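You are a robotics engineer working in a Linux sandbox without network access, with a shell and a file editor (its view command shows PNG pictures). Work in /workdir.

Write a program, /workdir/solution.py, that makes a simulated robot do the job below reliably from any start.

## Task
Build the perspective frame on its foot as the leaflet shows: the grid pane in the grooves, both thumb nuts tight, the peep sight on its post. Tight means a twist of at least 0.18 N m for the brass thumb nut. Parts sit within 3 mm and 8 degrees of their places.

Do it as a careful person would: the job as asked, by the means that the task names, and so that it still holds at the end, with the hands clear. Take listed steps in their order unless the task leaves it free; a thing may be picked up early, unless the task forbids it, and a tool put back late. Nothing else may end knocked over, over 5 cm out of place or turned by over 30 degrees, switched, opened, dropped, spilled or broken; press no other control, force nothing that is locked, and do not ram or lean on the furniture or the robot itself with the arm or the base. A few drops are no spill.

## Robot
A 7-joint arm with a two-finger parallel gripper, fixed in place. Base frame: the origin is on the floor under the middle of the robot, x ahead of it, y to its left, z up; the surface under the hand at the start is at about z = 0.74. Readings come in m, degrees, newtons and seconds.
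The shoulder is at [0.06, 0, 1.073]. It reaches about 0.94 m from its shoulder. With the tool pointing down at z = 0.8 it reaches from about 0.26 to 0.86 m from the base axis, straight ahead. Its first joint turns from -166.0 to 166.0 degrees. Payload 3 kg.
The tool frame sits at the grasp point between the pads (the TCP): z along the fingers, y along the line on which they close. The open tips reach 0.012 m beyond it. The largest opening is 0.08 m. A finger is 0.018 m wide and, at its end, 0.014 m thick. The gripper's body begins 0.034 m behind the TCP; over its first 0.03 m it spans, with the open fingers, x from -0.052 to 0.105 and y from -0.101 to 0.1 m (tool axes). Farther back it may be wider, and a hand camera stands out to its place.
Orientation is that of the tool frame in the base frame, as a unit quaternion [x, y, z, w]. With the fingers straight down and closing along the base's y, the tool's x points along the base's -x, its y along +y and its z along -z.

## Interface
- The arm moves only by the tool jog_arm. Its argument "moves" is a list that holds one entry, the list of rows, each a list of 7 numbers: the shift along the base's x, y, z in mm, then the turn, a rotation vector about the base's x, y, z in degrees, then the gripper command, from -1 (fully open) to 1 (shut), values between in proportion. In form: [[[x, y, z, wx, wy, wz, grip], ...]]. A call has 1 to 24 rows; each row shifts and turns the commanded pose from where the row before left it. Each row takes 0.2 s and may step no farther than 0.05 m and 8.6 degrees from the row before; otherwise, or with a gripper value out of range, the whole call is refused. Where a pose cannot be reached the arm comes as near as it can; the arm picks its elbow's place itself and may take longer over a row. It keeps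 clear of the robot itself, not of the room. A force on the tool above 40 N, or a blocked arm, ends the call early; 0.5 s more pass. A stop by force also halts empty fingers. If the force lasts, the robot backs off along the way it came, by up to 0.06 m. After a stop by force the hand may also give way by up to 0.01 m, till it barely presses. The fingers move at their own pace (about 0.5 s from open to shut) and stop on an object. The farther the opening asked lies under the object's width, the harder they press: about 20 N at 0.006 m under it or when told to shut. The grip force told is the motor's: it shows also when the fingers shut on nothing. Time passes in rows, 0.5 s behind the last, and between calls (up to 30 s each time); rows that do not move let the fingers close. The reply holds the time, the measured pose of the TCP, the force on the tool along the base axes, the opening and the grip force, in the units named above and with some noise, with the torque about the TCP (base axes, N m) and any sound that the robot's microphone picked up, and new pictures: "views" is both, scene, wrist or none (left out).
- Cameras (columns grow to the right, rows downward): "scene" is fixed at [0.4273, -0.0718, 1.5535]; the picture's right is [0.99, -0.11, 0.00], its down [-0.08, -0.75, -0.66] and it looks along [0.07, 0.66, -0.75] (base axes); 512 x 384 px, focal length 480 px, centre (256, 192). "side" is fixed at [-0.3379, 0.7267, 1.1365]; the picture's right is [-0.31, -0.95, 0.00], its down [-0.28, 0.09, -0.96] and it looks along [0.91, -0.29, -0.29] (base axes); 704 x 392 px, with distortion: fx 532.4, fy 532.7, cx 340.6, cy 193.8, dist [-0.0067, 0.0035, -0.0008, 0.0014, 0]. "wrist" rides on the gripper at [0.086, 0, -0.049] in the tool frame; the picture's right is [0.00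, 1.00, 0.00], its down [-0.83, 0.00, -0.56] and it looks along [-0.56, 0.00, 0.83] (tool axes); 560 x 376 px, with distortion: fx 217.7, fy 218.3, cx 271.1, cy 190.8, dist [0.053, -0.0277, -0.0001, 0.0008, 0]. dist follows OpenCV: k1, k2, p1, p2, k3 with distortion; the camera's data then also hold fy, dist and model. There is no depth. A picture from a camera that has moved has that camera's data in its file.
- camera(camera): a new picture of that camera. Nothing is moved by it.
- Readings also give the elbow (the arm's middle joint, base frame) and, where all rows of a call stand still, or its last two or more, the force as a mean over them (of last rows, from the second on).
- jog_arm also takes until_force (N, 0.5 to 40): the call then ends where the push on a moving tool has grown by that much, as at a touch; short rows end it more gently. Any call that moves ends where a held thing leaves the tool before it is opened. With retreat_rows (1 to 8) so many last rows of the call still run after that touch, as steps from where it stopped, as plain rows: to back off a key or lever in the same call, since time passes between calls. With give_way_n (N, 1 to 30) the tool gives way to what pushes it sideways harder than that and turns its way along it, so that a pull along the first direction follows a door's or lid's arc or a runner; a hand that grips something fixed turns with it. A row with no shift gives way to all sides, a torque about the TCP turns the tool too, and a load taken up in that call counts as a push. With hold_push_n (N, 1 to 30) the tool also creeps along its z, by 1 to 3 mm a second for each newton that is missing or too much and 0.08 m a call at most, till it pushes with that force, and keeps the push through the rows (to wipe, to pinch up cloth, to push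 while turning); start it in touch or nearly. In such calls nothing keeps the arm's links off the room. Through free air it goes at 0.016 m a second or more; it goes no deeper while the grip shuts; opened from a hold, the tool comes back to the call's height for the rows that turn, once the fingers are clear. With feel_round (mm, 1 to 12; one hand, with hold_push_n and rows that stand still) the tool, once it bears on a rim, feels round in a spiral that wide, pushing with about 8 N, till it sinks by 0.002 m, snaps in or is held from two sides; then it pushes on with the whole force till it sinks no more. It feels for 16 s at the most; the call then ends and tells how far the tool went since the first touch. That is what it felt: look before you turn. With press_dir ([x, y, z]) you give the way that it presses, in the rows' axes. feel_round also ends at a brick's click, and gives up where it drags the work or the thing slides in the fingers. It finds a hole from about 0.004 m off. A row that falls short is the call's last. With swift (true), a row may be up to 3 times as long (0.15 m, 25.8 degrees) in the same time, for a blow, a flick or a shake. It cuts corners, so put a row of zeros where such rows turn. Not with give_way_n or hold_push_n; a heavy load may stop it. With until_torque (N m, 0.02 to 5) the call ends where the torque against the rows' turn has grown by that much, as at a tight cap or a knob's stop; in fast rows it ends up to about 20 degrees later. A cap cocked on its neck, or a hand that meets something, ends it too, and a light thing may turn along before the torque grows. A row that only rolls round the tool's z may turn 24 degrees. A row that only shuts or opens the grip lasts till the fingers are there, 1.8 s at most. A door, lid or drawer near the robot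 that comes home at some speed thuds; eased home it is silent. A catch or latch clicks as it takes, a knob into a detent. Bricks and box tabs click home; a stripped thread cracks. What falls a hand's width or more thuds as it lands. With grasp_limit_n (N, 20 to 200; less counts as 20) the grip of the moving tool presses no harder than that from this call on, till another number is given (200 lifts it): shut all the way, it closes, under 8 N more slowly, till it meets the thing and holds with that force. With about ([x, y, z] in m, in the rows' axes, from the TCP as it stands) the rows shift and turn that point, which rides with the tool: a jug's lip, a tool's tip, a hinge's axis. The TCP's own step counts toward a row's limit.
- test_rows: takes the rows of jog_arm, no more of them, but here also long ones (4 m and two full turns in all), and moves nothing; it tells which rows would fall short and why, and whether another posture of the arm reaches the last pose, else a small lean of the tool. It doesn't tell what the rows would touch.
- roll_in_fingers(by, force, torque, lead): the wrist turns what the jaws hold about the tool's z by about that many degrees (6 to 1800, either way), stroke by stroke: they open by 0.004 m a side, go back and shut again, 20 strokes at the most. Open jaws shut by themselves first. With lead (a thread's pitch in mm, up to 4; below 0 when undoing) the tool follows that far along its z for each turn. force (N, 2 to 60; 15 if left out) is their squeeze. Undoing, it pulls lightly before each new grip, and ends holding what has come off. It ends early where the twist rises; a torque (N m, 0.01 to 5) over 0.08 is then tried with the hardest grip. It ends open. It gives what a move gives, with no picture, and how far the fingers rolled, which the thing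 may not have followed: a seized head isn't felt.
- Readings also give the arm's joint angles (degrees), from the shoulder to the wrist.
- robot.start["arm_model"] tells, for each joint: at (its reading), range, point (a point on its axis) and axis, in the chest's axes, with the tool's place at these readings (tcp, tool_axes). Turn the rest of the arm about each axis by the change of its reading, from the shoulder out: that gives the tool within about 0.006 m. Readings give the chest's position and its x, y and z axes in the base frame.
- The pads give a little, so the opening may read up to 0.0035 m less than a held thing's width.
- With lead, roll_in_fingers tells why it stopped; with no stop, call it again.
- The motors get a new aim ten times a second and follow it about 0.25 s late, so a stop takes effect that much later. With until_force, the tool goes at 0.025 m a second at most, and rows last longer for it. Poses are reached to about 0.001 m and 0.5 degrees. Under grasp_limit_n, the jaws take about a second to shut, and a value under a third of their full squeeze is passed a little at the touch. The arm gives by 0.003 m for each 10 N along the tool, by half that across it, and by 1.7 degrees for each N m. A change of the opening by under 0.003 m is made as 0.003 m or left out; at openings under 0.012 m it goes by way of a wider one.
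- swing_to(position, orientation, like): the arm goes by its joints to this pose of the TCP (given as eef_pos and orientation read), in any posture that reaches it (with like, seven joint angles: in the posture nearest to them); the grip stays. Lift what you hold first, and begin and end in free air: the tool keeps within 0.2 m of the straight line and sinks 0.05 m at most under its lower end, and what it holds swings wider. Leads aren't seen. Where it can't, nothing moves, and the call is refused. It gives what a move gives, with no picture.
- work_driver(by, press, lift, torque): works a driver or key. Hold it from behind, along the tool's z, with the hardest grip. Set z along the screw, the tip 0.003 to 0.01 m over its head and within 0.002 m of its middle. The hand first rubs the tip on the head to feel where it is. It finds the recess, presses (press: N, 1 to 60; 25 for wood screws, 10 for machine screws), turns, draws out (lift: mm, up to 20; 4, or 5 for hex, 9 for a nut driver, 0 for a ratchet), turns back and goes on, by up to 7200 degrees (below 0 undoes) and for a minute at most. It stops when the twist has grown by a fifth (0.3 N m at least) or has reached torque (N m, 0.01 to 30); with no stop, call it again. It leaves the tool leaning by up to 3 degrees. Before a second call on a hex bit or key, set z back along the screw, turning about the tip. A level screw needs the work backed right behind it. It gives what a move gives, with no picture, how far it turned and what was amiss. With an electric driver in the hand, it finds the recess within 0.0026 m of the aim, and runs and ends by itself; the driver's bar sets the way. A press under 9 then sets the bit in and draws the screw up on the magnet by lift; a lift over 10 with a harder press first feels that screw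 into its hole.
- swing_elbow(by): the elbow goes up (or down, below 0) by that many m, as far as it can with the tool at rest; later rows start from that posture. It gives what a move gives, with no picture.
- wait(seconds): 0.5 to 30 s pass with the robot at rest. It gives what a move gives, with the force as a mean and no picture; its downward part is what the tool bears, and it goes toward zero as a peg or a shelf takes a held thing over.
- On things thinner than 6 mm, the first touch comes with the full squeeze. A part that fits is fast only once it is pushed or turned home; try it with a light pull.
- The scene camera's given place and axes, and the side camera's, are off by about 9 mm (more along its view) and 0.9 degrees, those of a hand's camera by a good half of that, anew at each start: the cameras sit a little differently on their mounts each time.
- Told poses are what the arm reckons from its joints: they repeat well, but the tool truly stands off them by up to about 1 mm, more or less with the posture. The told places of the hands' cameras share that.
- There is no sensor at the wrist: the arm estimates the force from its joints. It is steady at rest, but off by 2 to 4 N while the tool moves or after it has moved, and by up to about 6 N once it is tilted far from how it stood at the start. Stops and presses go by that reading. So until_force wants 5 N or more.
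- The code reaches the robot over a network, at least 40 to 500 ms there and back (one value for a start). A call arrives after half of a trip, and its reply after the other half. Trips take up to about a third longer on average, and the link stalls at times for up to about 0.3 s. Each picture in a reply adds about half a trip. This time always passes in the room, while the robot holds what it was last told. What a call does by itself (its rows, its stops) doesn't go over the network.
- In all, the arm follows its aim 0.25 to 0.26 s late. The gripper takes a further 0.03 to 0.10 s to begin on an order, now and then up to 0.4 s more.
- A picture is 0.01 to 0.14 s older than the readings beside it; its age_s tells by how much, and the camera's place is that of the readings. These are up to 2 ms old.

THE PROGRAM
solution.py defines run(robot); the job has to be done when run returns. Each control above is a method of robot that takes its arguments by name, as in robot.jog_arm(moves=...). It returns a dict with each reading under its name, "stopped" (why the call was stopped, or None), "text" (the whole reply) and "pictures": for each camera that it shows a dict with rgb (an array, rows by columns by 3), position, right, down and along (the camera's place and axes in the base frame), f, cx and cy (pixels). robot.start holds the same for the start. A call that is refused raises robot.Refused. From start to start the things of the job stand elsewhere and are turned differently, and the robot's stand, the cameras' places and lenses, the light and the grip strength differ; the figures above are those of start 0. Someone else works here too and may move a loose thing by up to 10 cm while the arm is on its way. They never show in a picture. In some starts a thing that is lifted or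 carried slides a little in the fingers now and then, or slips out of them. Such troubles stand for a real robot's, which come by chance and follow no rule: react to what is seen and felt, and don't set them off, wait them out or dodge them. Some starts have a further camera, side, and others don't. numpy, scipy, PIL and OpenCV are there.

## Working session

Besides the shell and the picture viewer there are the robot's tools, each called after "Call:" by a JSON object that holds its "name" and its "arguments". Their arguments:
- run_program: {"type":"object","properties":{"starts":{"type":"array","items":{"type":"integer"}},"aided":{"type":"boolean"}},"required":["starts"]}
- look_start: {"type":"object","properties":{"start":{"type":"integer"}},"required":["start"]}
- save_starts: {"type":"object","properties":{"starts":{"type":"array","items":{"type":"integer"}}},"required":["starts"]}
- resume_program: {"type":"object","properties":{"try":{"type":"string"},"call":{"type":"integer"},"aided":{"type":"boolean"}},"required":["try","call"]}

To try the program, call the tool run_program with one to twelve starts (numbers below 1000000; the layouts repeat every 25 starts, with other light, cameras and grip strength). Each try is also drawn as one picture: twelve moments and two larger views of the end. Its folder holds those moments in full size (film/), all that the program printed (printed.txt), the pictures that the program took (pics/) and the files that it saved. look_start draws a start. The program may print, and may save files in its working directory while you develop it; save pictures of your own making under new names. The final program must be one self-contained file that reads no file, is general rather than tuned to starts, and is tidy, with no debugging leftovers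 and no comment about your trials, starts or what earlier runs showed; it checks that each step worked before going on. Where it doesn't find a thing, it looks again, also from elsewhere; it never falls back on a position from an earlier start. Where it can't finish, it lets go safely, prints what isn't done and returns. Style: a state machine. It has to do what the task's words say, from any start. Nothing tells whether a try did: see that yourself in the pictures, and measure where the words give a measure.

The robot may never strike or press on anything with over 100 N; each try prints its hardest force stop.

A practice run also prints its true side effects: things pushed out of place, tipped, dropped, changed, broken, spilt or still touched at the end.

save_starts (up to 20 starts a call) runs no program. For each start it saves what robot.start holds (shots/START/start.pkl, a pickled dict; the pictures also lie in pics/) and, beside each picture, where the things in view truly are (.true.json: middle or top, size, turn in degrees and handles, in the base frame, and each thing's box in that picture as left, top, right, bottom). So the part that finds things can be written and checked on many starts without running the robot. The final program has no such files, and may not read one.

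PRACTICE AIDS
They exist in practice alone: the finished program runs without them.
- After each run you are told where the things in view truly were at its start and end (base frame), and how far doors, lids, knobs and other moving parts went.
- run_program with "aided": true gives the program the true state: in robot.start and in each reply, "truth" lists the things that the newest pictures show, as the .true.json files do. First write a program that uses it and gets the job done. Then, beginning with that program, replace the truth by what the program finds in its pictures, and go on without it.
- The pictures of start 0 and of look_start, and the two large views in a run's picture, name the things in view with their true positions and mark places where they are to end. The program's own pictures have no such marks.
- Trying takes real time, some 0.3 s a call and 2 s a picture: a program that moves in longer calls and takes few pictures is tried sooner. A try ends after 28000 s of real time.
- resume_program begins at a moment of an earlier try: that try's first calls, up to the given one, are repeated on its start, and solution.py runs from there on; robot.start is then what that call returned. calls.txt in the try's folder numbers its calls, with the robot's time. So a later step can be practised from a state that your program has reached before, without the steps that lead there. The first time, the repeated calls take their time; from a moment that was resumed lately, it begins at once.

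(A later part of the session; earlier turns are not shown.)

```bash
cd /workdir && cat src/c_vision.py
```

```text
# --------------------------------------------------------------------------------------
# Seeing: a known shape is laid over a picture and moved until its lines meet the edges there
# --------------------------------------------------------------------------------------
class Picture:
    """A picture with its camera. A wrist picture also knows the tool pose and the fingers in it."""

    LENS_RADIUS = 1.12

    def __init__(self, data, arm=None, mount=None):
        self.rgb = data["rgb"]
        self.height, self.width = self.rgb.shape[:2]
        self.focal = np.array([data["f"], data.get("fy", data["f"])])
        self.centre = np.array([data["cx"], data["cy"]])
        self.bend = np.array(data.get("dist", np.zeros(5)), float)
        self.tone = cv2.GaussianBlur((255 * (self.rgb / 255.0) ** 1.5).astype(np.float32), (0, 0), 0.6)
        axes = Rotation.from_matrix(np.c_[data["right"], data["down"], data["along"]]).as_matrix()
        self.camera = pose(data["position"], axes)
        self.screens = []
        if arm is not None:
            self.tool = pose(arm.pose[:3, 3], axes @ CAMERA_MOUNT[:3, :3].T)
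            self.camera = self.tool @ mount
            self.screens = [(finger_shape(arm.opening, 1.5), self.tool)]

    def project(self, points):
        """The pixels of points in the base frame, and which of them the picture covers."""
        local = (points - self.camera[:3, 3]) @ self.camera[:3, :3]
        depth = np.maximum(local[..., 2], 1e-3)
        x, y = local[..., 0] / depth, local[..., 1] / depth
        square = np.minimum(x * x + y * y, 2.5)
        k1, k2, p1, p2, k3 = self.bend
        scale = 1 + square * (k1 + square * (k2 + square * k3))
        pixels = np.stack([x * scale + 2 * p1 * x * y + p2 * (square + 2 * x * x),
                           y * scale + 2 * p2 * x * y + p1 * (square + 2 * y * y)], -1) * self.focal + self.centre
        covered = (depth > 0.02) & (square < self.LENS_RADIUS ** 2) & (pixels[..., 0] > 3) & (pixels[..., 1] > 3)
        return pixels, covered & (pixels[..., 0] < self.width - 4) & (pixels[..., 1] < self.height - 4)

    def sample(self, image, points):
        """The values of an image at points in the base frame; zero where it does not cover them."""
        pixels, covered = self.project(points)
        pixels = (pixels * covered[..., None] + 0.5).astype(int)
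        values = image[pixels[..., 1], pixels[..., 0]]
        values[~covered] = 0
        return values

    def shades(self):
        """For each pixel: how red, how yellow and how bright it is, as logarithms."""
        red, green, blue = np.log(cv2.GaussianBlur(self.rgb.astype(np.float32), (0, 0), 0.8) + 6).transpose(2, 0, 1)
        return np.dstack([red - green, green - blue, green])

    def cover(self, solids):
        """1 for the pixels that these solids, given by their corners, fill."""
        filled = np.zeros((self.height, self.width), np.uint8)
        for corners in solids:
            pixels, covered = self.project(corners)
            if covered.any():
                cv2.fillConvexPoly(filled, cv2.convexHull(pixels.clip(-2000, 2000).round().astype(np.int32)), 1)
        return cv2.dilate(filled, np.ones((3, 3), np.uint8))

    def ballot(self, colour, pale, things, board):
        """For each pixel: how well it has the colour, and how far that counts.

        Fingers don't count, nor does colour that belongs to a thing whose place is known.
        """
        red, yellow, bright = (self.shades() - pale).transpose(2, 0, 1)
        match = ramp(yellow - red, 0.25, 0.45)
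        if colour == "wood":
            match = ramp(red, 0.18, 0.36) * ramp(yellow, 0, 0.2) * (1 - match)
        elif colour == "black":
            tiles = [carry(board, np.c_[centred(68, 62, x, y), np.full(4, BOARD_TOP)] * MM)
                     for x in range(-306, 307, 68) for y in range(-124, 125, 62)]
            match = ramp(bright + 0.8 * self.cover(tiles), -0.5, -1.0) * ramp(yellow, 0.25, 0.05)
        known = self.cover([carry(place, corners) for shape, place in things if shape is not ROOM
                            for corners in shape.corners[shape in (BOARD, FOOT):]])
        seen = 1.0 - self.cover([carry(place, corners) for shape, place in self.screens for corners in shape.corners])
        return np.dstack([match * (1 - known) * seen, (1 - match * known) * seen])

    def edges(self, pixels, normals, reach, strokes):
        """How far along each normal the nearest clear edge (or dark stroke) lies, and its contrast."""
        extra = 4 * strokes.any()
        steps = np.arange(-reach - 1.5 - extra / 2, reach + 1.6 + extra / 2, 0.5)
        profile = 0
        for aside in (-1, 0, 1):
            spots = (pixels + aside * normals[:, ::-1] * [-1, 1])[:, None] + steps[:, None] * normals[:, None]
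            profile = profile + cv2.remap(self.tone, spots.astype(np.float32), None, cv2.INTER_CUBIC,
                                          borderMode=cv2.BORDER_REPLICATE) / 3
        profile = profile / (profile.mean((1, 2), keepdims=True) + 20)
        contrast = np.linalg.norm(profile[:, 2:] - profile[:, :-2], axis=2)
        if extra:
            grey = ndimage.gaussian_filter1d(profile[strokes].mean(2), 1.3, 1)
            before, after = grey[:, :-10], grey[:, 10:]
            contrast = contrast[:, extra:-extra]
            contrast[strokes] = 2 * np.maximum(0, (before + after) / 2 - grey[:, 5:-5] - 0.4 * np.abs(before - after))
        steps, middle = steps[2 + extra:-2 - extra], contrast[:, 1:-1]
        peaks = (middle >= contrast[:, :-2]) & (middle > contrast[:, 2:])
        merit = peaks * np.minimum(middle, 0.25) * np.exp(-0.5 * (steps / (0.6 * reach)) ** 2)
        rows, best = np.arange(len(pixels)), merit.argmax(1)
        left, peak, right = (contrast[rows, best + k] for k in range(3))
        between = np.clip(0.5 * (left - right) / np.minimum(left - 2 * peak + right, -1e-9), -0.5, 0.5)
        return steps[best] + 0.5 * between, peak * (merit[rows, best] > 0)


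class Outline:
    """The points on a shape's lines that one picture can show, with the shape at a given place."""

    def __init__(self, picture, shape, place, screens):
        self.picture, self.shape = picture, shape
        eye = picture.camera[:3, 3]
        to_eye = carry(inverse(place), eye) - shape.points
        first, second = (np.sum(to_eye * face, 1) > 0 for face in (shape.first, shape.second))
        points = carry(place, shape.points)
        pixels, covered = picture.project(points)
        shown = np.flatnonzero(covered & np.where(shape.kinds == 1, first != second, first | second))
        for screen, where in [(shape, place)] * (len(shape.solids) > 1) + picture.screens + screens:
            back = inverse(where)
            shown = shown[~screen.blocks(carry(back, eye), carry(back, points[shown]))]
        self.shown = shown
        _, pixels, self.normals, length = self.lay(place)
        self.share = np.minimum(1, length * shape.spacing * MM / 3) * np.where(self.crowded(pixels), 0.15, 1)
        outward = (shape.first + shape.second)[shown] @ place[:3, :3].T
        side = np.sum((picture.project(points[shown] + 1e-4 * outward)[0] - pixels) * self.normals, 1)
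        outer = (first != second)[shown]
        if len(shape.solids) > 1:
            own_eye = carry(inverse(place), eye)
            beside = shape.points[shown] + 0.5 * MM * (shape.first + shape.second)[shown]
            outer &= ~shape.blocks(own_eye, beside + 2 * shape.radius * unit(beside - own_eye), 0)
        self.rim = np.sign(side) * outer

    def crowded(self, pixels):
        """Points with another line so close beside them that the two edges run together."""
        crowded = np.zeros(len(pixels), bool)
        if len(pixels):
            one, other = cKDTree(pixels).query_pairs(4.0, output_type="ndarray").T
            gap = np.abs(np.sum((pixels[one] - pixels[other]) * self.normals[one], 1))
            alike = np.abs(np.sum(self.normals[one] * self.normals[other], 1)) > 0.97
            close = alike & (gap > 0.5) & (gap < 2.2)
            crowded[one[close]] = crowded[other[close]] = True
        return crowded

    def lay(self, place):
        points = carry(place, self.shape.points[self.shown])
        pixels = self.picture.project(points)[0]
        along = self.picture.project(points + 1e-4 * self.shape.tangents[self.shown] @ place[:3, :3].T)[0] - pixels
        return points, pixels, unit(along)[:, ::-1] * [-1, 1], np.linalg.norm(along, axis=1) / 1e-4

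    def measure(self, place, reach):
        """Finds the edges; keeps their misses (pixels), weights and slopes (pixels for each metre)."""
        self.points, pixels, normals, _ = self.lay(place)
        self.miss, contrast = self.picture.edges(pixels, normals, reach, self.shape.kinds[self.shown] == 2)
        self.slope = np.stack([np.sum((self.picture.project(self.points + 1e-6 * axis)[0] - pixels) * normals, 1)
                               for axis in (X, Y, Z)], 1) / 1e-6
        clear = np.clip((contrast - 0.05) / 0.12, 0, 1)
        scatter = max(0.5, reach / 3)
        self.weight = self.share * clear / scatter ** 2 / (1 + (self.miss / scatter) ** 2) ** 2
        self.met = clear * np.exp(-0.5 * (self.miss / 0.7) ** 2)

    def motion(self, frame):
        """How the lines move in the picture for a nudge of the frame that carries the shape."""
        turning = np.cross(self.points - frame[:3, 3], self.slope)
        return np.c_[self.slope @ frame[:3, :3], turning @ frame[:3, :3]]


def spread(across, up, lean, twist):
    """Standard deviations of a pose: mm across and along z, degrees of lean and of twist about z."""
    return np.r_[np.array([across, across, up]) * MM, np.radians([lean, lean, twist])]


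class Fit:
    """A shape fitted to pictures, starting from a guess that may be off by doubt along the frame's axes.

    support is the part of its outline that lies on edges, evidence the amount of line that does.
    """

    def __init__(self, pictures, shape, guess, doubt, screens, reaches=(4, 3, 2, 1.5, 1.5), frame=None):
        origin = pose(carry(guess, shape.middle)) if frame is None else frame
        frame, self.place = origin, guess
        self.support = self.evidence = self.amount = 0.0
        for turn_number, reach in enumerate(reaches):
            if turn_number % 3 == 0:
                outlines = [Outline(picture, shape, self.place, screens) for picture in pictures]
                outlines = [outline for outline in outlines if len(outline.shown) > 5]
                if not outlines:
                    return
            normal = np.diag(np.r_[doubt, 0.2] ** -2.0)
            pull = -normal @ np.r_[offset(origin, frame), 0]
            for outline in outlines:
                outline.measure(self.place, reach)
                slopes = np.c_[outline.motion(frame), outline.rim]
                normal += slopes.T @ (slopes * outline.weight[:, None])
                pull += slopes.T @ (outline.weight * outline.miss)
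            frame = nudge(frame, np.linalg.solve(normal, pull)[:6])
            self.place = frame @ inverse(origin) @ guess
        share, met, rim, marks = (np.concatenate(values) for values in zip(
            *[(o.share, o.met, o.rim, shape.kinds[o.shown] >= 2) for o in outlines]))
        telling = share * np.where((rim != 0) | marks, 1, 0.3)
        self.amount = telling.sum()
        self.evidence = telling @ met
        self.support = self.evidence / (self.amount + 2)


def pane_shift(picture, place):
    """How far the pane stands along its length from this place, judged by both corners of the end under the camera."""
    shifts = np.arange(-25, 25, 0.1)
    steepness = np.linalg.norm(cv2.Sobel(picture.tone, -1, 0, 1, scale=0.25), axis=2) / (picture.tone.mean(2) + 20)
    merit = -np.abs(shifts) / 100
    for level in (0, PANE_SIZE[2]):
        corners = np.stack(np.meshgrid(PANE_SIZE[0] / 2 + shifts, np.linspace(-1, 1, 5), level), -1)[:, :, 0]
        pixels, covered = picture.project(carry(place, corners * MM))
        contrast = (cv2.remap(steepness, pixels.astype(np.float32), None, cv2.INTER_LINEAR) * covered).mean(0)
        merit += np.sqrt(np.minimum(contrast, 0.5))
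        DEBUG.curves.append(contrast)  # DEBUG
    return shifts[merit.argmax()] * MM


def calibrate(pictures, board):
    """Fits the camera's seat on the hand, the board and the foot to pictures from several sides.

    The hand's true pose is allowed to stand a little off the told one in each picture.
    """
    places = [board, board]
    mount, slips = CAMERA_MOUNT, np.zeros((len(pictures), 6))
    for reach in (14, 14, 10, 10, 7, 7, 5, 4, 3, 2, 2, 1.5, 1.5):
        fine = reach <= 3
        doubts = np.r_[[5 * MM] * 3, [0.01] * 3, np.tile(spread(20, 1 if fine else 0.2, 0.02, 3), 2),
                       np.tile(spread(0.3, 0.3, 0.05, 0.05) * (1 if fine else 0.05), len(pictures))]
        normal = np.diag(doubts ** -2.0)
        pull = -normal @ np.r_[offset(CAMERA_MOUNT, mount), offset(board, places[0]), offset(board, places[1]), slips.ravel()]
        tie = np.diag((spread(1, 0.1, 0.02, 0.5) * (1 if fine else 0.05)) ** -2.0)
        normal[6:18, 6:18] += np.block([[tie, -tie], [-tie, tie]])
        pull[6:18] += np.outer([1, -1], tie @ offset(*places)).ravel()
        met = amount = 0
        for number, picture in enumerate(pictures):
            tool = nudge(picture.tool, slips[number])
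            picture.camera = tool @ mount
            for index, shape in enumerate((BOARD, FOOT)):
                outline = Outline(picture, shape, places[index], [((FOOT, BOARD)[index], places[1 - index])])
                if len(outline.shown) < 5:
                    continue
                outline.measure(places[index], reach)
                slopes = np.zeros((len(outline.shown), len(doubts)))
                slopes[:, :6] = -outline.motion(picture.camera)
                slopes[:, 6 + 6 * index:12 + 6 * index] = outline.motion(places[index])
                slopes[:, 18 + 6 * number:24 + 6 * number] = -outline.motion(tool)
                normal += slopes.T @ (slopes * outline.weight[:, None])
                pull += slopes.T @ (outline.weight * outline.miss)
                met, amount = met + outline.share @ outline.met, amount + outline.share.sum()
        step = np.linalg.solve(normal, pull).reshape(-1, 6)
        mount, slips = nudge(mount, step[0]), slips + step[3:]
        places = [nudge(place, change) for place, change in zip(places, step[1:3])]
    for picture, slip in zip(pictures, slips):
        picture.camera = nudge(picture.tool, slip) @ mount
    DEBUG.slips = slips  # DEBUG
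    return mount, places[0], places[1], met / max(amount, 1)


def align(picture, things, guess):
    """The true place of a fixed camera near the guess: where the known things are as its picture shows them."""
    told, picture.camera = picture.camera, guess
    for reach in (10, 10, 7, 7, 5, 4, 3, 2, 1.5, 1.5):
        normal = np.diag(spread(9, 15, 0.9, 0.9) ** -2.0)
        pull = -normal @ offset(told, picture.camera)
        for shape, place in things[:2] if reach > 4 else things:
            outline = Outline(picture, shape, place, [thing for thing in things if thing[1] is not place])
            if len(outline.shown) > 5:
                outline.measure(place, reach)
                slopes = -outline.motion(picture.camera)
                normal += slopes.T @ (slopes * outline.weight[:, None])
                pull += slopes.T @ (outline.weight * outline.miss)
        picture.camera = nudge(picture.camera, np.linalg.solve(normal, pull))
    return picture.camera


def find_board(pictures, shoulder):
    """A rough place for the board, a blue-grey oblong with the pale foot in its middle, or None."""
    cell = 5 * MM
    xs, ys = np.meshgrid(np.arange(-1.3, 1.3, cell), np.arange(-1.3, 1.3, cell))
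    levels = np.stack([np.stack([xs, ys, np.full(xs.shape, TABLE_HEIGHT + top * MM)], -1) for top in (BOARD_TOP, FOOT_TOP)])
    votes, voters = np.zeros((2, *levels.shape[:3]), np.float32)
    for picture in pictures:
        colour = cv2.GaussianBlur(picture.rgb.astype(np.float32), (0, 0), 1) + 8
        blueness = np.log(colour[..., 2] / colour[..., 0])
        usual = np.percentile(blueness[colour[..., 1] > np.median(colour[..., 1])], 35)
        votes += picture.sample(np.clip((blueness - usual - 0.22) / 0.12, -1, 1), levels)
        voters += picture.project(levels)[1]
    votes /= np.maximum(voters, 1)
    in_reach = np.hypot(xs - shoulder[0], ys - shoulder[1]) < 0.9
    xs, ys = np.meshgrid(*[np.arange(-80, 81) * cell / MM] * 2)
    best, found = 0.3, None
    for heading in np.arange(0, 180, 1.5):
        x, y = np.abs(np.tensordot(turn(Z, -heading)[:2, :2], [xs, ys], 1))
        board, around, foot, beside = ((x < length / 2 + more) & (y < depth / 2 + more)
                                       for length, depth in (BOARD_SIZE, FOOT_SIZE) for more in (0, 20))
        blue, pale = board & ~beside, around & ~board
        patterns = (blue / blue.sum() - 0.5 * pale / pale.sum(), -0.5 * foot / foot.sum())
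        match = sum(cv2.filter2D(vote, -1, pattern.astype(np.float32) / 2) for vote, pattern in zip(votes, patterns))
        _, merit, _, (column, row) = cv2.minMaxLoc(match, in_reach.astype(np.uint8))
        if merit > best:
            best, found = merit, shift(*levels[0, row, column, :2], TABLE_HEIGHT) @ turn(Z, heading)
    DEBUG.merit = best  # DEBUG
    if found is not None and found[:3, 1] @ (found[:3, 3] - shoulder) < 0:
        found = found @ HALF_TURN
    return found


def pale_wood(pictures, foot):
    """The shade of the foot's top where it is lit. Other colours are judged against it."""
    xs, ys = np.meshgrid(np.linspace(-100, 100, 12), np.linspace(-50, 80, 8))
    points = carry(foot, np.c_[xs.ravel(), ys.ravel(), np.full(xs.size, FOOT_TOP)] * MM)
    shades = np.vstack([picture.sample(picture.shades(), points)[picture.project(points)[1]] for picture in pictures])
    return np.median(shades[shades[:, 2] >= np.median(shades[:, 2])], 0)


MERIT = operator.attrgetter("merit")


class Search:
    """Looks for a part by its colour in pictures from several sides, then lets its edges decide."""

    def __init__(self, pictures, kind, pale, things, board):
        self.pictures, self.kind, self.things, self.board = pictures, kind, things, board
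        self.relief = Relief(board, things)
        self.random = np.random.default_rng(len(pictures))
        self.ballots = [picture.ballot(kind.colour, pale, things, board) for picture in pictures]

    def votes(self, points, unseen=0.0):
        """How well the pictures agree that the part's colour is at these points; unseen where they can't tell."""
        found = sum(picture.sample(ballot, points) for picture, ballot in zip(self.pictures, self.ballots))
        return (found[..., 0] + 0.5 * unseen) / (found[..., 1] + 0.5)

    def patches(self):
        """Clusters of points that have the colour, the most convincing first. The floor's run off the table."""
        axes = np.arange(-570, 571, 6), np.arange(-402, 271, 6), np.arange(4, 215, 6)
        grid = carry(self.board, np.stack(np.meshgrid(*axes), -1) * MM)
        gaps, votes = self.relief.gaps(grid, 2), np.zeros(grid.shape[:3])
        free = gaps > 2 * MM
        free[free] = ~ROOM.holds(carry(self.relief.back, grid[free]), 14 * MM)
        low = free & (gaps < 25 * MM)
        votes[low] = self.votes(grid[low])
        high = free & ~low & (gaps < 2 * self.kind.shape.radius)
        high &= (cv2.dilate(votes.max(2), np.ones((41, 41))) > 0.5)[..., None]
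        votes[high] = self.votes(grid[high])
        labels, count = ndimage.label(votes > 0.5, np.ones((3, 3, 3)))
        weights = ndimage.sum(low * votes ** 6, labels, np.arange(count + 1))
        weights[[0, *labels[0].ravel(), *labels[:, [0, -1]].ravel()]] = 0
        return [grid[labels == label] for label in np.argsort(-weights)[:4] if weights[label] > 0.7]

    def guesses(self, seeds, rest, leaning):
        """Poses drawn at random round the seeds, lying this way up or leaning, and bred towards the colour."""
        kind, draw, count, kept = self.kind, self.random, 600, 8
        first, second = seeds[draw.integers(len(seeds), size=(2, count))]
        along = unit(second - first + draw.normal(0, 2 * MM, (count, 3)))
        headings, slopes = np.arctan2(along[:, 1], along[:, 0]), np.arcsin(along[:, 2]) * leaning
        lengthwise = turn(Z, 90 * np.ptp(carry(rest, kind.shape.hull), axis=0)[:2].round(3).argmax()) @ rest
        places = stack(first, headings[:, None] * Z) @ stack(0 * first, -slopes[:, None] * Y) @ lengthwise
        places = places @ stack(-kind.core[draw.integers(len(kind.core), size=count)], 0 * first)
        places = self.relief.settle(places, kind.core)
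        places = places[np.argsort(-self.votes(carry(places, kind.core)).mean(1))[:kept]]
        for size in np.geomspace(8 * MM, 1 * MM, 12):
            changes = self.jolts(kept * 16, size, [1, 1, 0, leaning, leaning, 1], rest).reshape(kept, 16, 4, 4)
            changes[:, 0] = np.eye(4)
            young = self.relief.settle(places[:, None] @ changes, kind.skin[::3])
            merits = self.votes(carry(young, kind.core)).mean(2)
            places = young[np.arange(kept), merits.argmax(1)]
        places = places[np.argsort(-merits.max(1))[:3]]
        middle = pose(carry(places[0], kind.shape.middle))
        turns = range(30, 360, 30) if kind.shape.radius < 35 * MM and not leaning else ()
        return [*places, *(middle @ turn(Z, degrees) @ inverse(middle) @ places[0] for degrees in turns)]

    def colouring(self, place, unseen=0.0):
        return self.votes(carry(place, self.kind.core), unseen).mean()

    def expected(self, guesses):
        """The best fit close to one of these places, or None."""
        fits = [Fit(self.pictures, self.kind.shape, guess, spread(1.5, 1, 1.5, 3), self.things)
                for guess in guesses if self.kind is PANE or self.colouring(guess, 0.5) > 0.2]
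        for fit in fits:
            fit.merit = 1.5 * fit.support * ramp(fit.amount, 0, 200) if self.kind is PANE else fit.support * ramp(fit.amount, 0, 30)
        return max(fits, key=MERIT, default=None)

    def judge(self, guess, flat=False):
        doubt = spread(4, 0.5, 0.1, 8) if flat else spread(4, 4, 12, 12)
        fit = Fit(self.pictures, self.kind.shape, guess, doubt, self.things, (6, 4, 3, 2, 1.5, 1.5),
                  pose(carry(guess, self.kind.shape.middle)))
        gap = self.relief.gaps(carry(fit.place, self.kind.core)).min()
        resting = ramp(gap, -4 * MM, -1 * MM) * ramp(gap, 12 * MM, 6 * MM)
        fit.merit = fit.support * ramp(self.colouring(fit.place), 0.1, 0.4) * resting * (1.06 if flat else 1)
        return fit

    def jolts(self, count, size, free=1, frame=np.eye(4)):
        """Random small moves of the part, each taking its corners about that far."""
        levers = np.linalg.norm(np.ptp(carry(frame, self.kind.shape.hull), axis=0) / 2 * (1 - np.eye(3)), axis=1)
        steps = self.random.normal(0, size, (count, 6)) * (self.random.random((count, 6)) < 0.6) * free
        middle = pose(self.kind.shape.middle) @ inverse(frame)
        return middle @ stack(steps[:, :3], steps[:, 3:] / levers) @ inverse(middle)

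    def polish(self, fit):
        """Tries the fit jolted, turned over and laid flat for as long as that improves it."""
        middle = pose(self.kind.shape.middle)
        flips = [middle @ turn(axis, degrees) @ inverse(middle) for axis in (X, Y, Z) for degrees in (25, -25, 45, 90, -90, 180)]
        flips += [pose(np.eye(3)[np.ptp(self.kind.shape.hull, axis=0).argmax()] * way * MM) for way in (6, -6, 12, -12)]
        for _ in range(7):
            guesses = fit.place @ np.array([*flips, *self.jolts(8 if fit.merit > 0.75 else 24, 4 * MM)])
            fits = [self.judge(guess) for guess in self.relief.settle(guesses, self.kind.skin)]
            for other in (fit, max(fits, key=MERIT)):
                fits.append(self.judge(self.relief.settle(self.kind.levelled(other.place), self.kind.skin), True))
            before, fit = fit, max([fit] + fits, key=MERIT)
            if np.abs(fit.place - before.place)[:3].max() < 2 * MM or fit.merit < before.merit + 0.005:
                break
        return fit

    def best(self):
        """The best fit, or None if nothing has the colour."""
        fits = []
        for seeds in self.patches():
            fits += [self.judge(guess, not leaning) for rest in self.kind.rests for leaning in (0, 1)
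                     for guess in self.guesses(seeds, rest, leaning)]
            if max(map(MERIT, fits)) > 0.7:
                break
        polished = []
        for fit in sorted(fits, key=MERIT, reverse=True)[:3]:
            polished.append(self.polish(fit))
            if polished[-1].merit > 0.8:
                break
        return max(polished, key=MERIT, default=None)
```

```bash
cd /workdir && sed -n 280,297p src/f_job.py && grep -n "pivot" src_bak_0940/b_models.py && cat dbg.py && cat ed.py res.sh sh.sh && ls runs | tail -12
```

```text
            screens.append((self.part.kind.shape, picture.tool @ inverse(self.hold)))
        fit = Fit([picture], FOOT, bench.foot, spread(0.6, 0.3, 0.05, 0.1), screens, (3, 2, 1.5, 1.5), picture.tool)
        DEBUG.say('  foot %.2f %.0f' % (fit.support, fit.amount), DEBUG.step(offset(bench.foot @ self.seat.place, fit.place @ self.seat.place)))  # DEBUG
        DEBUG.fit(picture, [(FOOT, fit.place)])  # DEBUG
        if fit.support > 0.5:
            bench.move_foot(fit.place)

    # ---- states ----
    def survey(self):
        """Finds the board from afar, then the foot and the parts from above."""
        arm, bench = self.arm, self.bench
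        scene = Picture(self.robot.start["pictures"]["scene"])
        rough = find_board([scene], arm.linkage.shoulder)
        bench.board = bench.foot = rough
        pictures = self.overview(0)
        self.mount, bench.board, bench.foot, support = calibrate(pictures, find_board(pictures, arm.linkage.shoulder))
        DEBUG.B = bench.board  # DEBUG
        DEBUG.say('calibration %.2f' % support, DEBUG.step(offset(CAMERA_MOUNT, self.mount)))  # DEBUG
163:        pivot = shift(*self.place[:2, 3], self.place[2, 3] + height + np.clip(self.depth - height, 0, self.guide))
164:        return pivot @ turn(X, lean) @ inverse(pivot) @ shift(z=height) @ self.place
import pickle, time, sys, os
np.set_printoptions(precision=2, suppress=True, linewidth=220)
class DEBUG:
    B = np.eye(4); log = []; verbose = True; out = None; calls = 0; pics = 0; last = {}; fits = []; curves = []
    @classmethod
    def say(c, *a):
        if c.out is None: c.out = open('debug.txt', 'w')
        print(*a, file=c.out, flush=True)
    @classmethod
    def reply(c, arm):
        c.calls += 1
        if not c.verbose: return
        l = arm.reply; o = inverse(c.B) @ arm.pose; R = c.B[:3, :3].T
        skip = ('time_s','eef_pos','orientation','ft_force','ft_torque','opening','grip_force','joint angles','elbow','chest position','chest axes',"joints allow a turn about the tool's z of",'mean force','stops so far','truth')
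        extra = [x[:200] for x in l['text'].split('\n') if x.split(':')[0] not in skip and not x.startswith(('picture','wrist','scene','side'))]
        c.say('   .%d t%.0f' % (c.calls - 1, l['time_s']), (o[:3, 3] * 1000).round(1), 'F', (R @ arm.force).round(1), 'T', R @ arm.torque, 'op %.1f %.0f' % (l['opening'] * 1000, l['grip_force']), 'q', arm.joints.round().astype(int), (l['stopped'] or '')[:90], extra or '')
    @classmethod
    def step(c, s): return '[%.2f %.2f %.2f | %.2f %.2f %.2f]' % (*(s[:3] * 1000), *np.degrees(s[3:]))
    @classmethod
    def where(c, T, kind=None):
        T = inverse(c.B) @ T; p = T[:3, 3] if kind is None else carry(T, kind.shape.middle)
        return '(%.1f,%.1f,%.1f) z%s x%.0f' % (*(p * 1000), T[:3, 2].round(2), np.degrees(np.arctan2(T[1, 0], T[0, 0])))
    @classmethod
    def state(c, job, state):
        c.say('==', state.__name__, job.seat and job.seat.name, 'call', c.calls - 1)
        ix = lambda l, v: l.index(v) if v in l else None
        d = {k: v for k, v in vars(job).items() if isinstance(v, (np.ndarray, float, int, type(None), str))}
        c.snaps[c.calls - 1, state.__name__] = dict(fields=d, seat=ix(job.seats, job.seat), part=ix(job.bench.parts, job.part), board=job.bench.board, foot=job.bench.foot, parts=[(p.place, ix(job.seats, p.seat)) for p in job.bench.parts], aim=job.arm.aim, squeeze=job.arm.squeeze, state=state.__name__, call=c.calls - 1)
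        pickle.dump(c.snaps, open('snaps.pkl', 'wb'))
        if c.stop and c.stop(job, state): c.save(); raise SystemExit
    snaps = {}; snap = None; stop = None
    @classmethod
    def resume(c, job):
        if c.snap is None: return None
        import base64
        s = pickle.loads(base64.b64decode(c.snap)); vars(job).update(s['fields']); b = job.bench
        b.board, b.foot = s['board'], s['foot']; c.B = b.board; c.calls = s['call'] + 1
        for p, (T, k) in zip(b.parts, s['parts']): p.place, p.seat = T, None if k is None else job.seats[k]
        job.seat = None if s['seat'] is None else job.seats[s['seat']]; job.part = None if s['part'] is None else b.parts[s['part']]
        job.arm.aim, job.arm.squeeze = s['aim'], s['squeeze']
        return getattr(job, s['state'])
    @classmethod
    def err(c, job, tag):
        h = job.height(); e = offset(job.bench.foot @ job.seat.course(h, job.lean), job.arm.pose @ inverse(job.hold) @ inverse(job.twin))
        c.say('  %-8s' % tag, c.step(e), 'h %.1f (%.1f) t %.0f F' % (h * 1000, (h - job.seat.depth) * 1000, job.arm.reply['time_s']), (c.B[:3, :3].T @ job.arm.force).round(1), job.arm.stopped[17:50])
    @classmethod
    def picture(c, job):
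        r = job.arm.reply; c.pics += 1
        c.log.append(dict(call=c.calls - 1, reply={k: r[k] for k in ('pictures', 'eef_pos', 'orientation', 'opening', 'truth') if k in r}, mount=job.mount, hold=job.hold, seat=job.seat and job.seat.name, board=job.bench.board, foot=job.bench.foot, pale=job.pale, parts=[(p.kind.name, p.place, bool(p.seat)) for p in job.bench.parts], fits=[]))
        if job.pale is not None:
            for t in r.get('truth', []):
                p = carry(inverse(c.B), np.array(t['centre'])) * 1000; old = c.last.setdefault(t['name'], [])
                if 'board' not in t['name'] and all(np.linalg.norm(p - q) > 1.6 for q in old):
                    old.append(p); c.say('      truth', t['name'], p.round(1), 'yaw %.0f tilt %d' % ((t['yaw'] + 225) % 360 - 180, t['tilt']))
    @classmethod
    def fit(c, picture, things):
        names = {k.shape: k.name for k in (SILL, RAIL, STILE, PANE, NUT, POST, SIGHT)}
        if c.log: c.log[-1]['fits'] += [(names.get(s, 'foot'), T) for s, T in things]
    @classmethod
    def save(c):
        pickle.dump(c.log, open('log.pkl', 'wb'))
def sub(f,a,b):
    f='/workdir/src/'+[x for x in __import__('os').listdir('/workdir/src') if x.startswith(f)][0]
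    s=open(f).read(); assert s.count(a)==1,(f,s.count(a),a); open(f,'w').write(s.replace(a,b))
def cut(f,a,b,new=''):
    """replace from a up to (not including) b"""
    f='/workdir/src/'+[x for x in __import__('os').listdir('/workdir/src') if x.startswith(f)][0]
    s=open(f).read(); assert s.count(a)==1,(f,s.count(a),a); i=s.index(a); j=s.index(b,i+1); open(f,'w').write(s[:i]+new+s[j:])
#!/bin/bash
# res.sh RUN CALL [STATE] [stop-expr] : build a resume program
cd /workdir; python mkresume.py $1 $2 $3
[ -n "$4" ] && echo "DEBUG.stop = lambda job, state: $4" >> solution.py
#!/bin/bash
# sh.sh RUN [from-pattern] : short log
sed -n "/${2:-== choose}/,\$p" /workdir/runs/$1/debug.txt | grep -v "^   \.\|truth" | cut -c1-${W:-170}
023_start221
023_start222
023_start223
023_start224
024_start222
025_start222
026_start222
027_start222
028_start204
028_start214
029_start204
029_start214
```

```bash
cd /workdir && grep -n "slot" -A14 runs/028_start214/debug.txt | cut -c1-170 | head -60; echo ------; grep -n "slot" -A14 runs/029_start204/debug.txt | cut -c1-170 | head -50
```

```text
388:== slot the grid pane call 200
389-   .201 t474 [ 58.4  49.1 263.1] F [-1.1 -0.4 -2.5] T [ 0.02 -0.42  0.27] op 3.8 25 q [ 52  53 -14  51  22  72  82]  
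390-  over     [-3.04 0.17 3.23 | 0.14 2.55 0.03] h 114.7 (4.7) t 474 F [-1.1 -0.4 -2.5] 
391-   .202 t480 [ 58.   50.7 254.6] F [-0.3 -0.7 -1.5] T [-0.19  0.09  0.16] op 3.8 24 q [ 52  54 -14  50  22  72  82]  
392-  first    [-3.32 -0.30 3.11 | 0.02 2.50 -0.06] h 106.2 (-3.8) t 480 F [-0.3 -0.7 -1.5] 
393-   .203 t481 [ 62.6  50.9 254.7] F [-0.4 -0.8 -2.7] T [-0.01 -0.32  0.13] op 3.8 25 q [ 51  54 -14  50  22  72  82]  
394-  pushed   [1.10 -0.11 3.19 | -0.02 2.60 -0.07] h 106.3 (-3.7) t 481 F [-0.4 -0.8 -2.7] 
395-   .204 t486 [ 58.3  51.  254.2] F [-0.2 -0.5 -1.7] T [-0.01  0.01 -0.03] op 3.8 25 q [ 53  54 -15  50  20  72  84]  
396-  second   [1.48 -0.28 0.32 | -0.02 -0.13 -0.10] h 105.8 (-4.2) t 486 F [-0.2 -0.5 -1.7] 
397-   .205 t488 [ 57.8  53.5 246.4] F [-0.4 -2.5 -2. ] T [-0.39 -0.45  0.29] op 3.8 25 q [ 52  56 -15  47  20  73  84] stopped in row 4: the force on the tool changed by
398-  entered  [0.90 -2.93 0.28 | -0.64 -0.14 -0.05] h 98.0 (-12.0) t 488 F [-0.4 -2.5 -2. ]  the force on the tool changed by
399-   .206 t489 [ 57.6  54.8 245.5] F [-1.1 -4.1  1.4] T [-0.4  -0.35  0.19] op 4.1 25 q [ 52  57 -15  46  20  74  84]  
400-   .207 t494 [ 57.   58.9 148.4] F [-2.7 -1.6  3.5] T [-0.59 -0.23  0.28] op 4.8 25 q [ 52  63 -13  49  21  65  83]  
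401-  lowered  [-0.05 -1.97 -0.01 | -0.79 -0.08 -0.00] h -0.0 (-110.0) t 494 F [-2.7 -1.6  3.5] 
402-   .208 t495 [ 57.1  58.7 148.3] F [-1.  -0.6 -0.9] T [ 0.11 -0.3   0.15] op 14.4 0 q [ 52  63 -13  49  21  65  82]  
------
294:== slot the grid pane call 147
295-   .148 t354 [ 52.7  47.9 263.3] F [ 2.   1.6 -1. ] T [-0.26  0.18 -0.13] op 3.7 35 q [ 48  53 -15  49  23  74  80]  
296-  over     [-2.10 -0.34 2.60 | 0.02 2.17 -0.27] h 114.5 (4.5) t 354 F [ 2.   1.6 -1. ] 
297-   .149 t359 [ 53.   48.  255.4] F [-1.1  0.8 -0.7] T [-0.05 -0.21 -0.07] op 3.7 35 q [ 48  54 -14  50  23  73  79]  
298-  first    [-2.29 -0.44 2.84 | 0.06 2.44 0.07] h 106.6 (-3.4) t 359 F [-1.1  0.8 -0.7] 
299-   .150 t360 [ 56.4  48.5 255.2] F [-1.2  1.2  0. ] T [-0.18 -0.23 -0.15] op 3.7 36 q [ 48  54 -14  50  23  73  79]  
300-  pushed   [1.17 0.07 2.79 | 0.06 2.44 0.07] h 106.4 (-3.6) t 360 F [-1.2  1.2  0. ] 
301-   .151 t366 [ 52.8  48.8 253.9] F [-0.3  1.6  0.5] T [-0.23 -0.15 -0.03] op 3.7 35 q [ 49  53 -15  51  21  72  80]  
302-  second   [1.64 0.92 0.56 | 0.29 0.05 -0.14] h 105.1 (-4.9) t 366 F [-0.3  1.6  0.5] 
303-   .152 t368 [ 51.4  49.7 248.2] F [0.8 0.5 2.1] T [-0.3  -0.11  0.09] op 3.7 35 q [ 50  54 -15  51  21  72  80] stopped in row 5: the force on the tool changed by as
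304-  lowered  [0.47 0.89 0.37 | 0.23 -0.10 0.02] h 99.4 (-10.6) t 368 F [0.8 0.5 2.1]  the force on the tool changed by
305-   .153 t369 [ 51.4  49.5 248. ] F [0.4 1.1 3.2] T [-0.34 -0.07  0.04] op 3.7 35 q [ 50  54 -15  51  21  71  80] stopped in row 2: the force on the tool changed by as
306-  lowered  [0.53 0.62 0.41 | 0.24 -0.10 -0.02] h 99.2 (-10.8) t 369 F [0.4 1.1 3.2]  the force on the tool changed by
307-SETBACK the grid pane does not go into its grooves
308-== recover the grid pane call 153
--
335:== slot the grid pane call 168
336-   .169 t395 [  9.6  48.8 264.9] F [1.2 1.6 1.3] T [-0.16  0.16 -0.01] op 3.7 35 q [ 44  52   5  50  -2  72 -88]  
337-  over     [-3.07 -0.07 1.03 | 0.10 2.58 -0.04] h 117.0 (7.0) t 395 F [1.2 1.6 1.3] 
338-   .170 t400 [  9.4  48.3 256.3] F [-0.5  0.4  0.8] T [ 0.06  0.04 -0.19] op 3.7 35 q [ 44  52   5  52  -2  70 -88]  
339-  first    [-3.29 -0.56 1.09 | 0.10 2.58 -0.04] h 108.4 (-1.6) t 400 F [-0.5  0.4  0.8] 
340-   .171 t401 [ 13.3  48.8 256.4] F [ 0.4  1.  -0.1] T [-0.08  0.14 -0.19] op 3.7 35 q [ 43  52   5  52  -2  70 -88]  
341-  pushed   [0.67 -0.24 1.02 | -0.00 2.53 -0.04] h 108.5 (-1.5) t 401 F [ 0.4  1.  -0.1] 
342-   .172 t407 [  9.2  49.6 252.7] F [0.1 1.8 2.2] T [-0.19  0.08 -0.11] op 3.7 35 q [ 45  53   4  51  -4  70 -87]  
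343-  second   [1.03 0.73 0.48 | 0.07 -0.05 -0.05] h 104.8 (-5.2) t 407 F [0.1 1.8 2.2] 
344-   .173 t408 [  9.1  50.5 246.8] F [1.  0.3 2.5] T [-0.08  0.04 -0.03] op 3.7 34 q [ 45  53   4  50  -4  70 -87] stopped in row 5: the force on the tool changed by as
345-  lowered  [0.65 0.41 0.45 | -0.12 0.13 0.09] h 98.9 (-11.1) t 408 F [1.  0.3 2.5]  the force on the tool changed by
346-   .174 t410 [  8.7  50.4 246.3] F [0.1 0.8 1.3] T [-0.11 -0.06 -0.16] op 3.7 35 q [ 45  53   4  51  -4  70 -87] stopped in row 2: the force on the tool changed by as
347-  lowered  [0.31 -0.18 0.48 | -0.23 0.08 -0.01] h 98.4 (-11.6) t 410 F [0.1 0.8 1.3]  the force on the tool changed by
348-SETBACK the grid pane does not go into its grooves
349-== recover the grid pane call 174
--
374:== slot the grid pane call 189
375-   .190 t432 [  9.3  48.7 264.6] F [0.7 0.  0.3] T [ 0.02  0.19 -0.18] op 3.7 35 q [ 44  52   5  50  -2  72 -88]  
376-  over     [-3.27 -0.50 1.03 | -0.11 2.49 -0.21] h 116.6 (6.6) t 432 F [0.7 0.  0.3] 
377-   .191 t438 [  9.6  48.8 256.3] F [-0.3  1.4  0.7] T [-0.08 -0.03 -0.08] op 3.7 35 q [ 44  52   5  51  -2  71 -88]  
378-  first    [-2.86 -0.64 1.01 | -0.22 2.45 -0.06] h 108.3 (-1.7) t 438 F [-0.3  1.4  0.7] 
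379-   .192 t439 [ 13.9  48.9 256.7] F [-2.3  0.8  0.5] T [-0.11 -0.06 -0.17] op 3.7 35 q [ 43  52   5  51  -2  71 -88]  
380-  pushed   [0.88 -0.23 1.05 | -0.09 2.74 -0.23] h 108.7 (-1.3) t 439 F [-2.3  0.8  0.5] 
381-   .193 t444 [  9.1  49.1 253. ] F [ 1.3  1.6 -0.1] T [-0.01  0.25 -0.12] op 3.7 35 q [ 45  52   4  52  -4  70 -86]  
382-  second   [0.95 0.19 0.53 | 0.07 -0.03 0.07] h 105.0 (-5.0) t 444 F [ 1.3  1.6 -0.1] 
383-   .194 t446 [  8.3  50.3 246.7] F [0.5 0.6 0.3] T [ 0.02  0.15 -0.12] op 3.7 35 q [ 45  53   4  51  -4  70 -86] stopped in row 5: the force on the tool changed by as
384-  lowered  [-0.02 0.07 0.48 | -0.08 0.03 0.06] h 98.7 (-11.3) t 446 F [0.5 0.6 0.3]  the force on the tool changed by
385-   .195 t447 [  8.4  50.1 246.4] F [0.4 0.8 1.2] T [-0.01  0.13 -0.12] op 3.7 35 q [ 45  53   4  51  -4  70 -86] stopped in row 2: the force on the tool changed by as
386-  lowered  [0.05 -0.31 0.51 | -0.08 0.03 0.06] h 98.4 (-11.6) t 447 F [0.4 0.8 1.2]  the force on the tool changed by
387-SETBACK the grid pane does not go into its grooves
388-== recover the grid pane call 195
--
413:== slot the grid pane call 210
414-   .211 t470 [  9.6  49.1 263.7] F [ 1.3  1.3 -0.7] T [-0.    0.13 -0.14] op 3.7 35 q [ 43  52   5  51  -2  71 -88]  
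```

```bash
cd /workdir && sed -n '/== carry the sill/,/== choose/p' runs/029_start214/debug.txt | cut -c1-190 | head -70; cat runs/029_start214/printed.txt | head; ls runs/029_start214
```

```text
== carry the sill call 27
  seating 4.5 0.036 (28.7,58.4,55.0) z[-0.    0.08 -1.  ] x-180
   .28 t78 [-170.   -29.7  255.3] F [-0.2  0.2 -1.2] T [ 0.01 -0.05  0.1 ] op 26.4 25 q [  65   47   -1   60    1   74 -161]  
   .29 t84 [ 29.5  37.6 242.3] F [-0.6  0.4 -2.2] T [-0.25 -0.11  0.01] op 26.4 25 q [50 50 -3 56  2 69 93]  
   .30 t86 [ 28.8  57.8 211.8] F [ 0.5  0.1 -1. ] T [ 0.04 -0.04  0.08] op 26.4 25 q [50 60 -3 43  2 72 93]  
   .31 t87 [ 28.8  57.8 212.1] F [ 0.6  0.  -0.9] T [ 0.04 -0.03  0.07] op 26.4 25 q [50 60 -3 43  2 72 93]  
      truth lipped sill [ -1.   58.6 202.6] yaw -180 tilt 5
  hold 0.62 [-0.00 0.33 0.08 | 0.01 -0.12 0.24] slid 0.65 [-0.02 0.33 0.12 | -0.02 -0.15 0.27] 
  foot 0.92 80 [0.24 0.13 0.01 | 0.00 -0.02 -0.08]
== insert the sill call 31
   .32 t88 [ 29.   57.9 201.4] F [-0.1  1.1 -0.5] T [-0.11 -0.01  0.09] op 26.4 25 q [50 60 -3 44  2 71 93]  
  over     [0.11 -0.24 -0.04 | 0.01 -0.13 0.33] h 146.3 (4.3) t 88 F [-0.1  1.1 -0.5] 
== press the sill call 32
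   .33 t90 [ 29.1  58.2 189.7] F [-0.4  4.  -0.9] T [-0.06 -0.18 -0.07] op 26.4 25 q [50 61 -3 45  2 69 93]  
  lowered  [0.12 0.30 0.02 | 0.17 0.05 0.06] h 134.6 (-7.4) t 90 F [-0.4  4.  -0.9] 
   .34 t96 [ 28.5  58.4 185.5] F [-0.2  3.9 -2.3] T [ 0.2  -0.07 -0.06] op 26.4 25 q [50 61 -3 46  2 69 93]  
  wiggled  [-0.49 0.47 -0.04 | 0.22 -0.05 0.07] h 130.4 (-11.6) t 96 F [-0.2  3.9 -2.3] 
   .35 t101 [ 28.4  58.4 183.3] F [-0.6  1.1 -1.9] T [-0.21 -0.   -0.31] op 26.4 24 q [50 61 -3 45  2 69 93]  
  wiggled  [-0.53 0.25 -0.08 | 0.00 -0.14 0.12] h 128.2 (-13.8) t 101 F [-0.6  1.1 -1.9] 
   .36 t102 [ 28.7  58.4 183.3] F [-0.6  0.9 -1.9] T [-0.23  0.04 -0.29] op 26.4 26 q [50 61 -3 45  2 69 93]  
   .37 t103 [ 29.2  58.5 175.4] F [-0.8  1.8 -1.4] T [-0.14  0.03 -0.01] op 26.4 25 q [50 62 -3 45  2 68 93] stopped in row 4: the force on the tool changed by as much as was asked; the comm
  lowered  [0.25 0.23 0.02 | -0.09 0.07 0.00] h 120.3 (-21.7) t 103 F [-0.8  1.8 -1.4]  the force on the tool changed by
   .38 t104 [ 29.2  58.5 175.4] F [-0.9  1.6 -2. ] T [-0.12 -0.01 -0.05] op 26.4 25 q [50 62 -3 45  2 68 93]  
      truth lipped sill [ -0.3  59.3 165.6] yaw -180 tilt 4
  hold 0.48 [0.03 0.33 0.15 | -0.03 -0.09 0.28] slid 0.59 [0.59 0.38 0.13 | 0.17 -0.23 0.34] 
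   .39 t109 [ 29.2  58.5 175. ] F [-0.9  1.3  2.7] T [-0.22 -0.04 -0.04] op 26.4 25 q [50 62 -3 45  2 68 93]  
  wiggled  [0.19 0.31 0.06 | 0.05 0.14 -0.08] h 119.9 (-22.1) t 109 F [-0.9  1.3  2.7] 
   .40 t110 [ 29.2  58.5 173.3] F [-1.   1.6 -2.9] T [-0.05 -0.23 -0.02] op 26.4 25 q [50 62 -3 46  2 68 93] stopped in row 3: the force on the tool changed by as much as was asked; the comm
  lowered  [0.27 0.18 -0.07 | 0.04 -0.11 0.08] h 118.2 (-23.8) t 110 F [-1.   1.6 -2.9]  the force on the tool changed by
   .41 t111 [ 29.2  58.5 173.4] F [-0.7  0.8 -4.2] T [-0.08 -0.26  0.02] op 26.4 25 q [50 62 -3 46  2 68 93]  
  hold 0.40 [0.03 0.31 0.29 | 0.01 -0.05 0.27] slid 0.57 [0.14 0.40 0.02 | 0.40 0.69 0.48] SLID
SETBACK the sill does not go in
== recover the sill call 41
   .42 t112 [ 29.2  58.7 174.7] F [-0.4 -0.6 -0.8] T [ 0.04 -0.22 -0.02] op 36.5 0 q [50 62 -3 45  2 68 93]  
   .43 t113 [ 29.   54.8 218.9] F [-0.5  1.5 -2.1] T [-0.26 -0.28  0.11] op 36.5 0 q [50 58 -3 45  2 72 93]  
== find the sill call 43
   .44 t120 [-10.9  36.4 261. ] F [-0.1  1.6 -0.5] T [-0.09 -0.02  0.  ] op 36.5 0 q [  54   43   -2   69   -9   56 -143]  
   .45 t121 [-10.7  36.4 260.8] F [ 0.1  1.6 -0.5] T [-0.07 -0.03  0.  ] op 79.9 0 q [  54   43   -1   69   -9   56 -143]  
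   .46 t122 [-10.7  36.4 260.8] F [-0.   1.6 -0.5] T [-0.07 -0.03  0.01] op 79.9 0 q [  54   43   -1   69   -9   56 -143]  
      truth lipped sill [-0.4 59.4 45.6] yaw -180 tilt 0
   .47 t127 [-26.1  33.1 256.6] F [-1.3  2.9  0.4] T [-0.2  -0.16 -0.16] op 79.9 0 q [ 56  43   0  69 -22  57  67]  
   .48 t128 [-26.2  33.1 256.7] F [-1.5  2.8  0.4] T [-0.2  -0.18 -0.17] op 79.9 0 q [ 56  43   0  69 -22  57  67]  
   .49 t132 [ 21.7  28.9 257.5] F [-0.4  0.2 -1.5] T [ 0.06 -0.11 -0.13] op 79.9 0 q [ 47  38   1  80  16  44 -42]  
   .50 t132 [ 21.8  28.9 257.6] F [-0.1  0.3 -1.5] T [ 0.04 -0.08 -0.13] op 79.9 0 q [ 47  38   1  80  16  44 -42]  
  guess sill ('0.65 0.65', '(0.2,59.7,45.1) z[ 0.01 -0.    1.  ] x-0')
== choose the sill call 50
Stopped because the grid pane does not go into its grooves. Not done: the grid pane, the head rail, the right thumb nut, the left thumb nut, the post, the peep sight.
calls.txt
debug.txt
film
film.png
log.pkl
pics
printed.txt
snaps.pkl
solution.py
```

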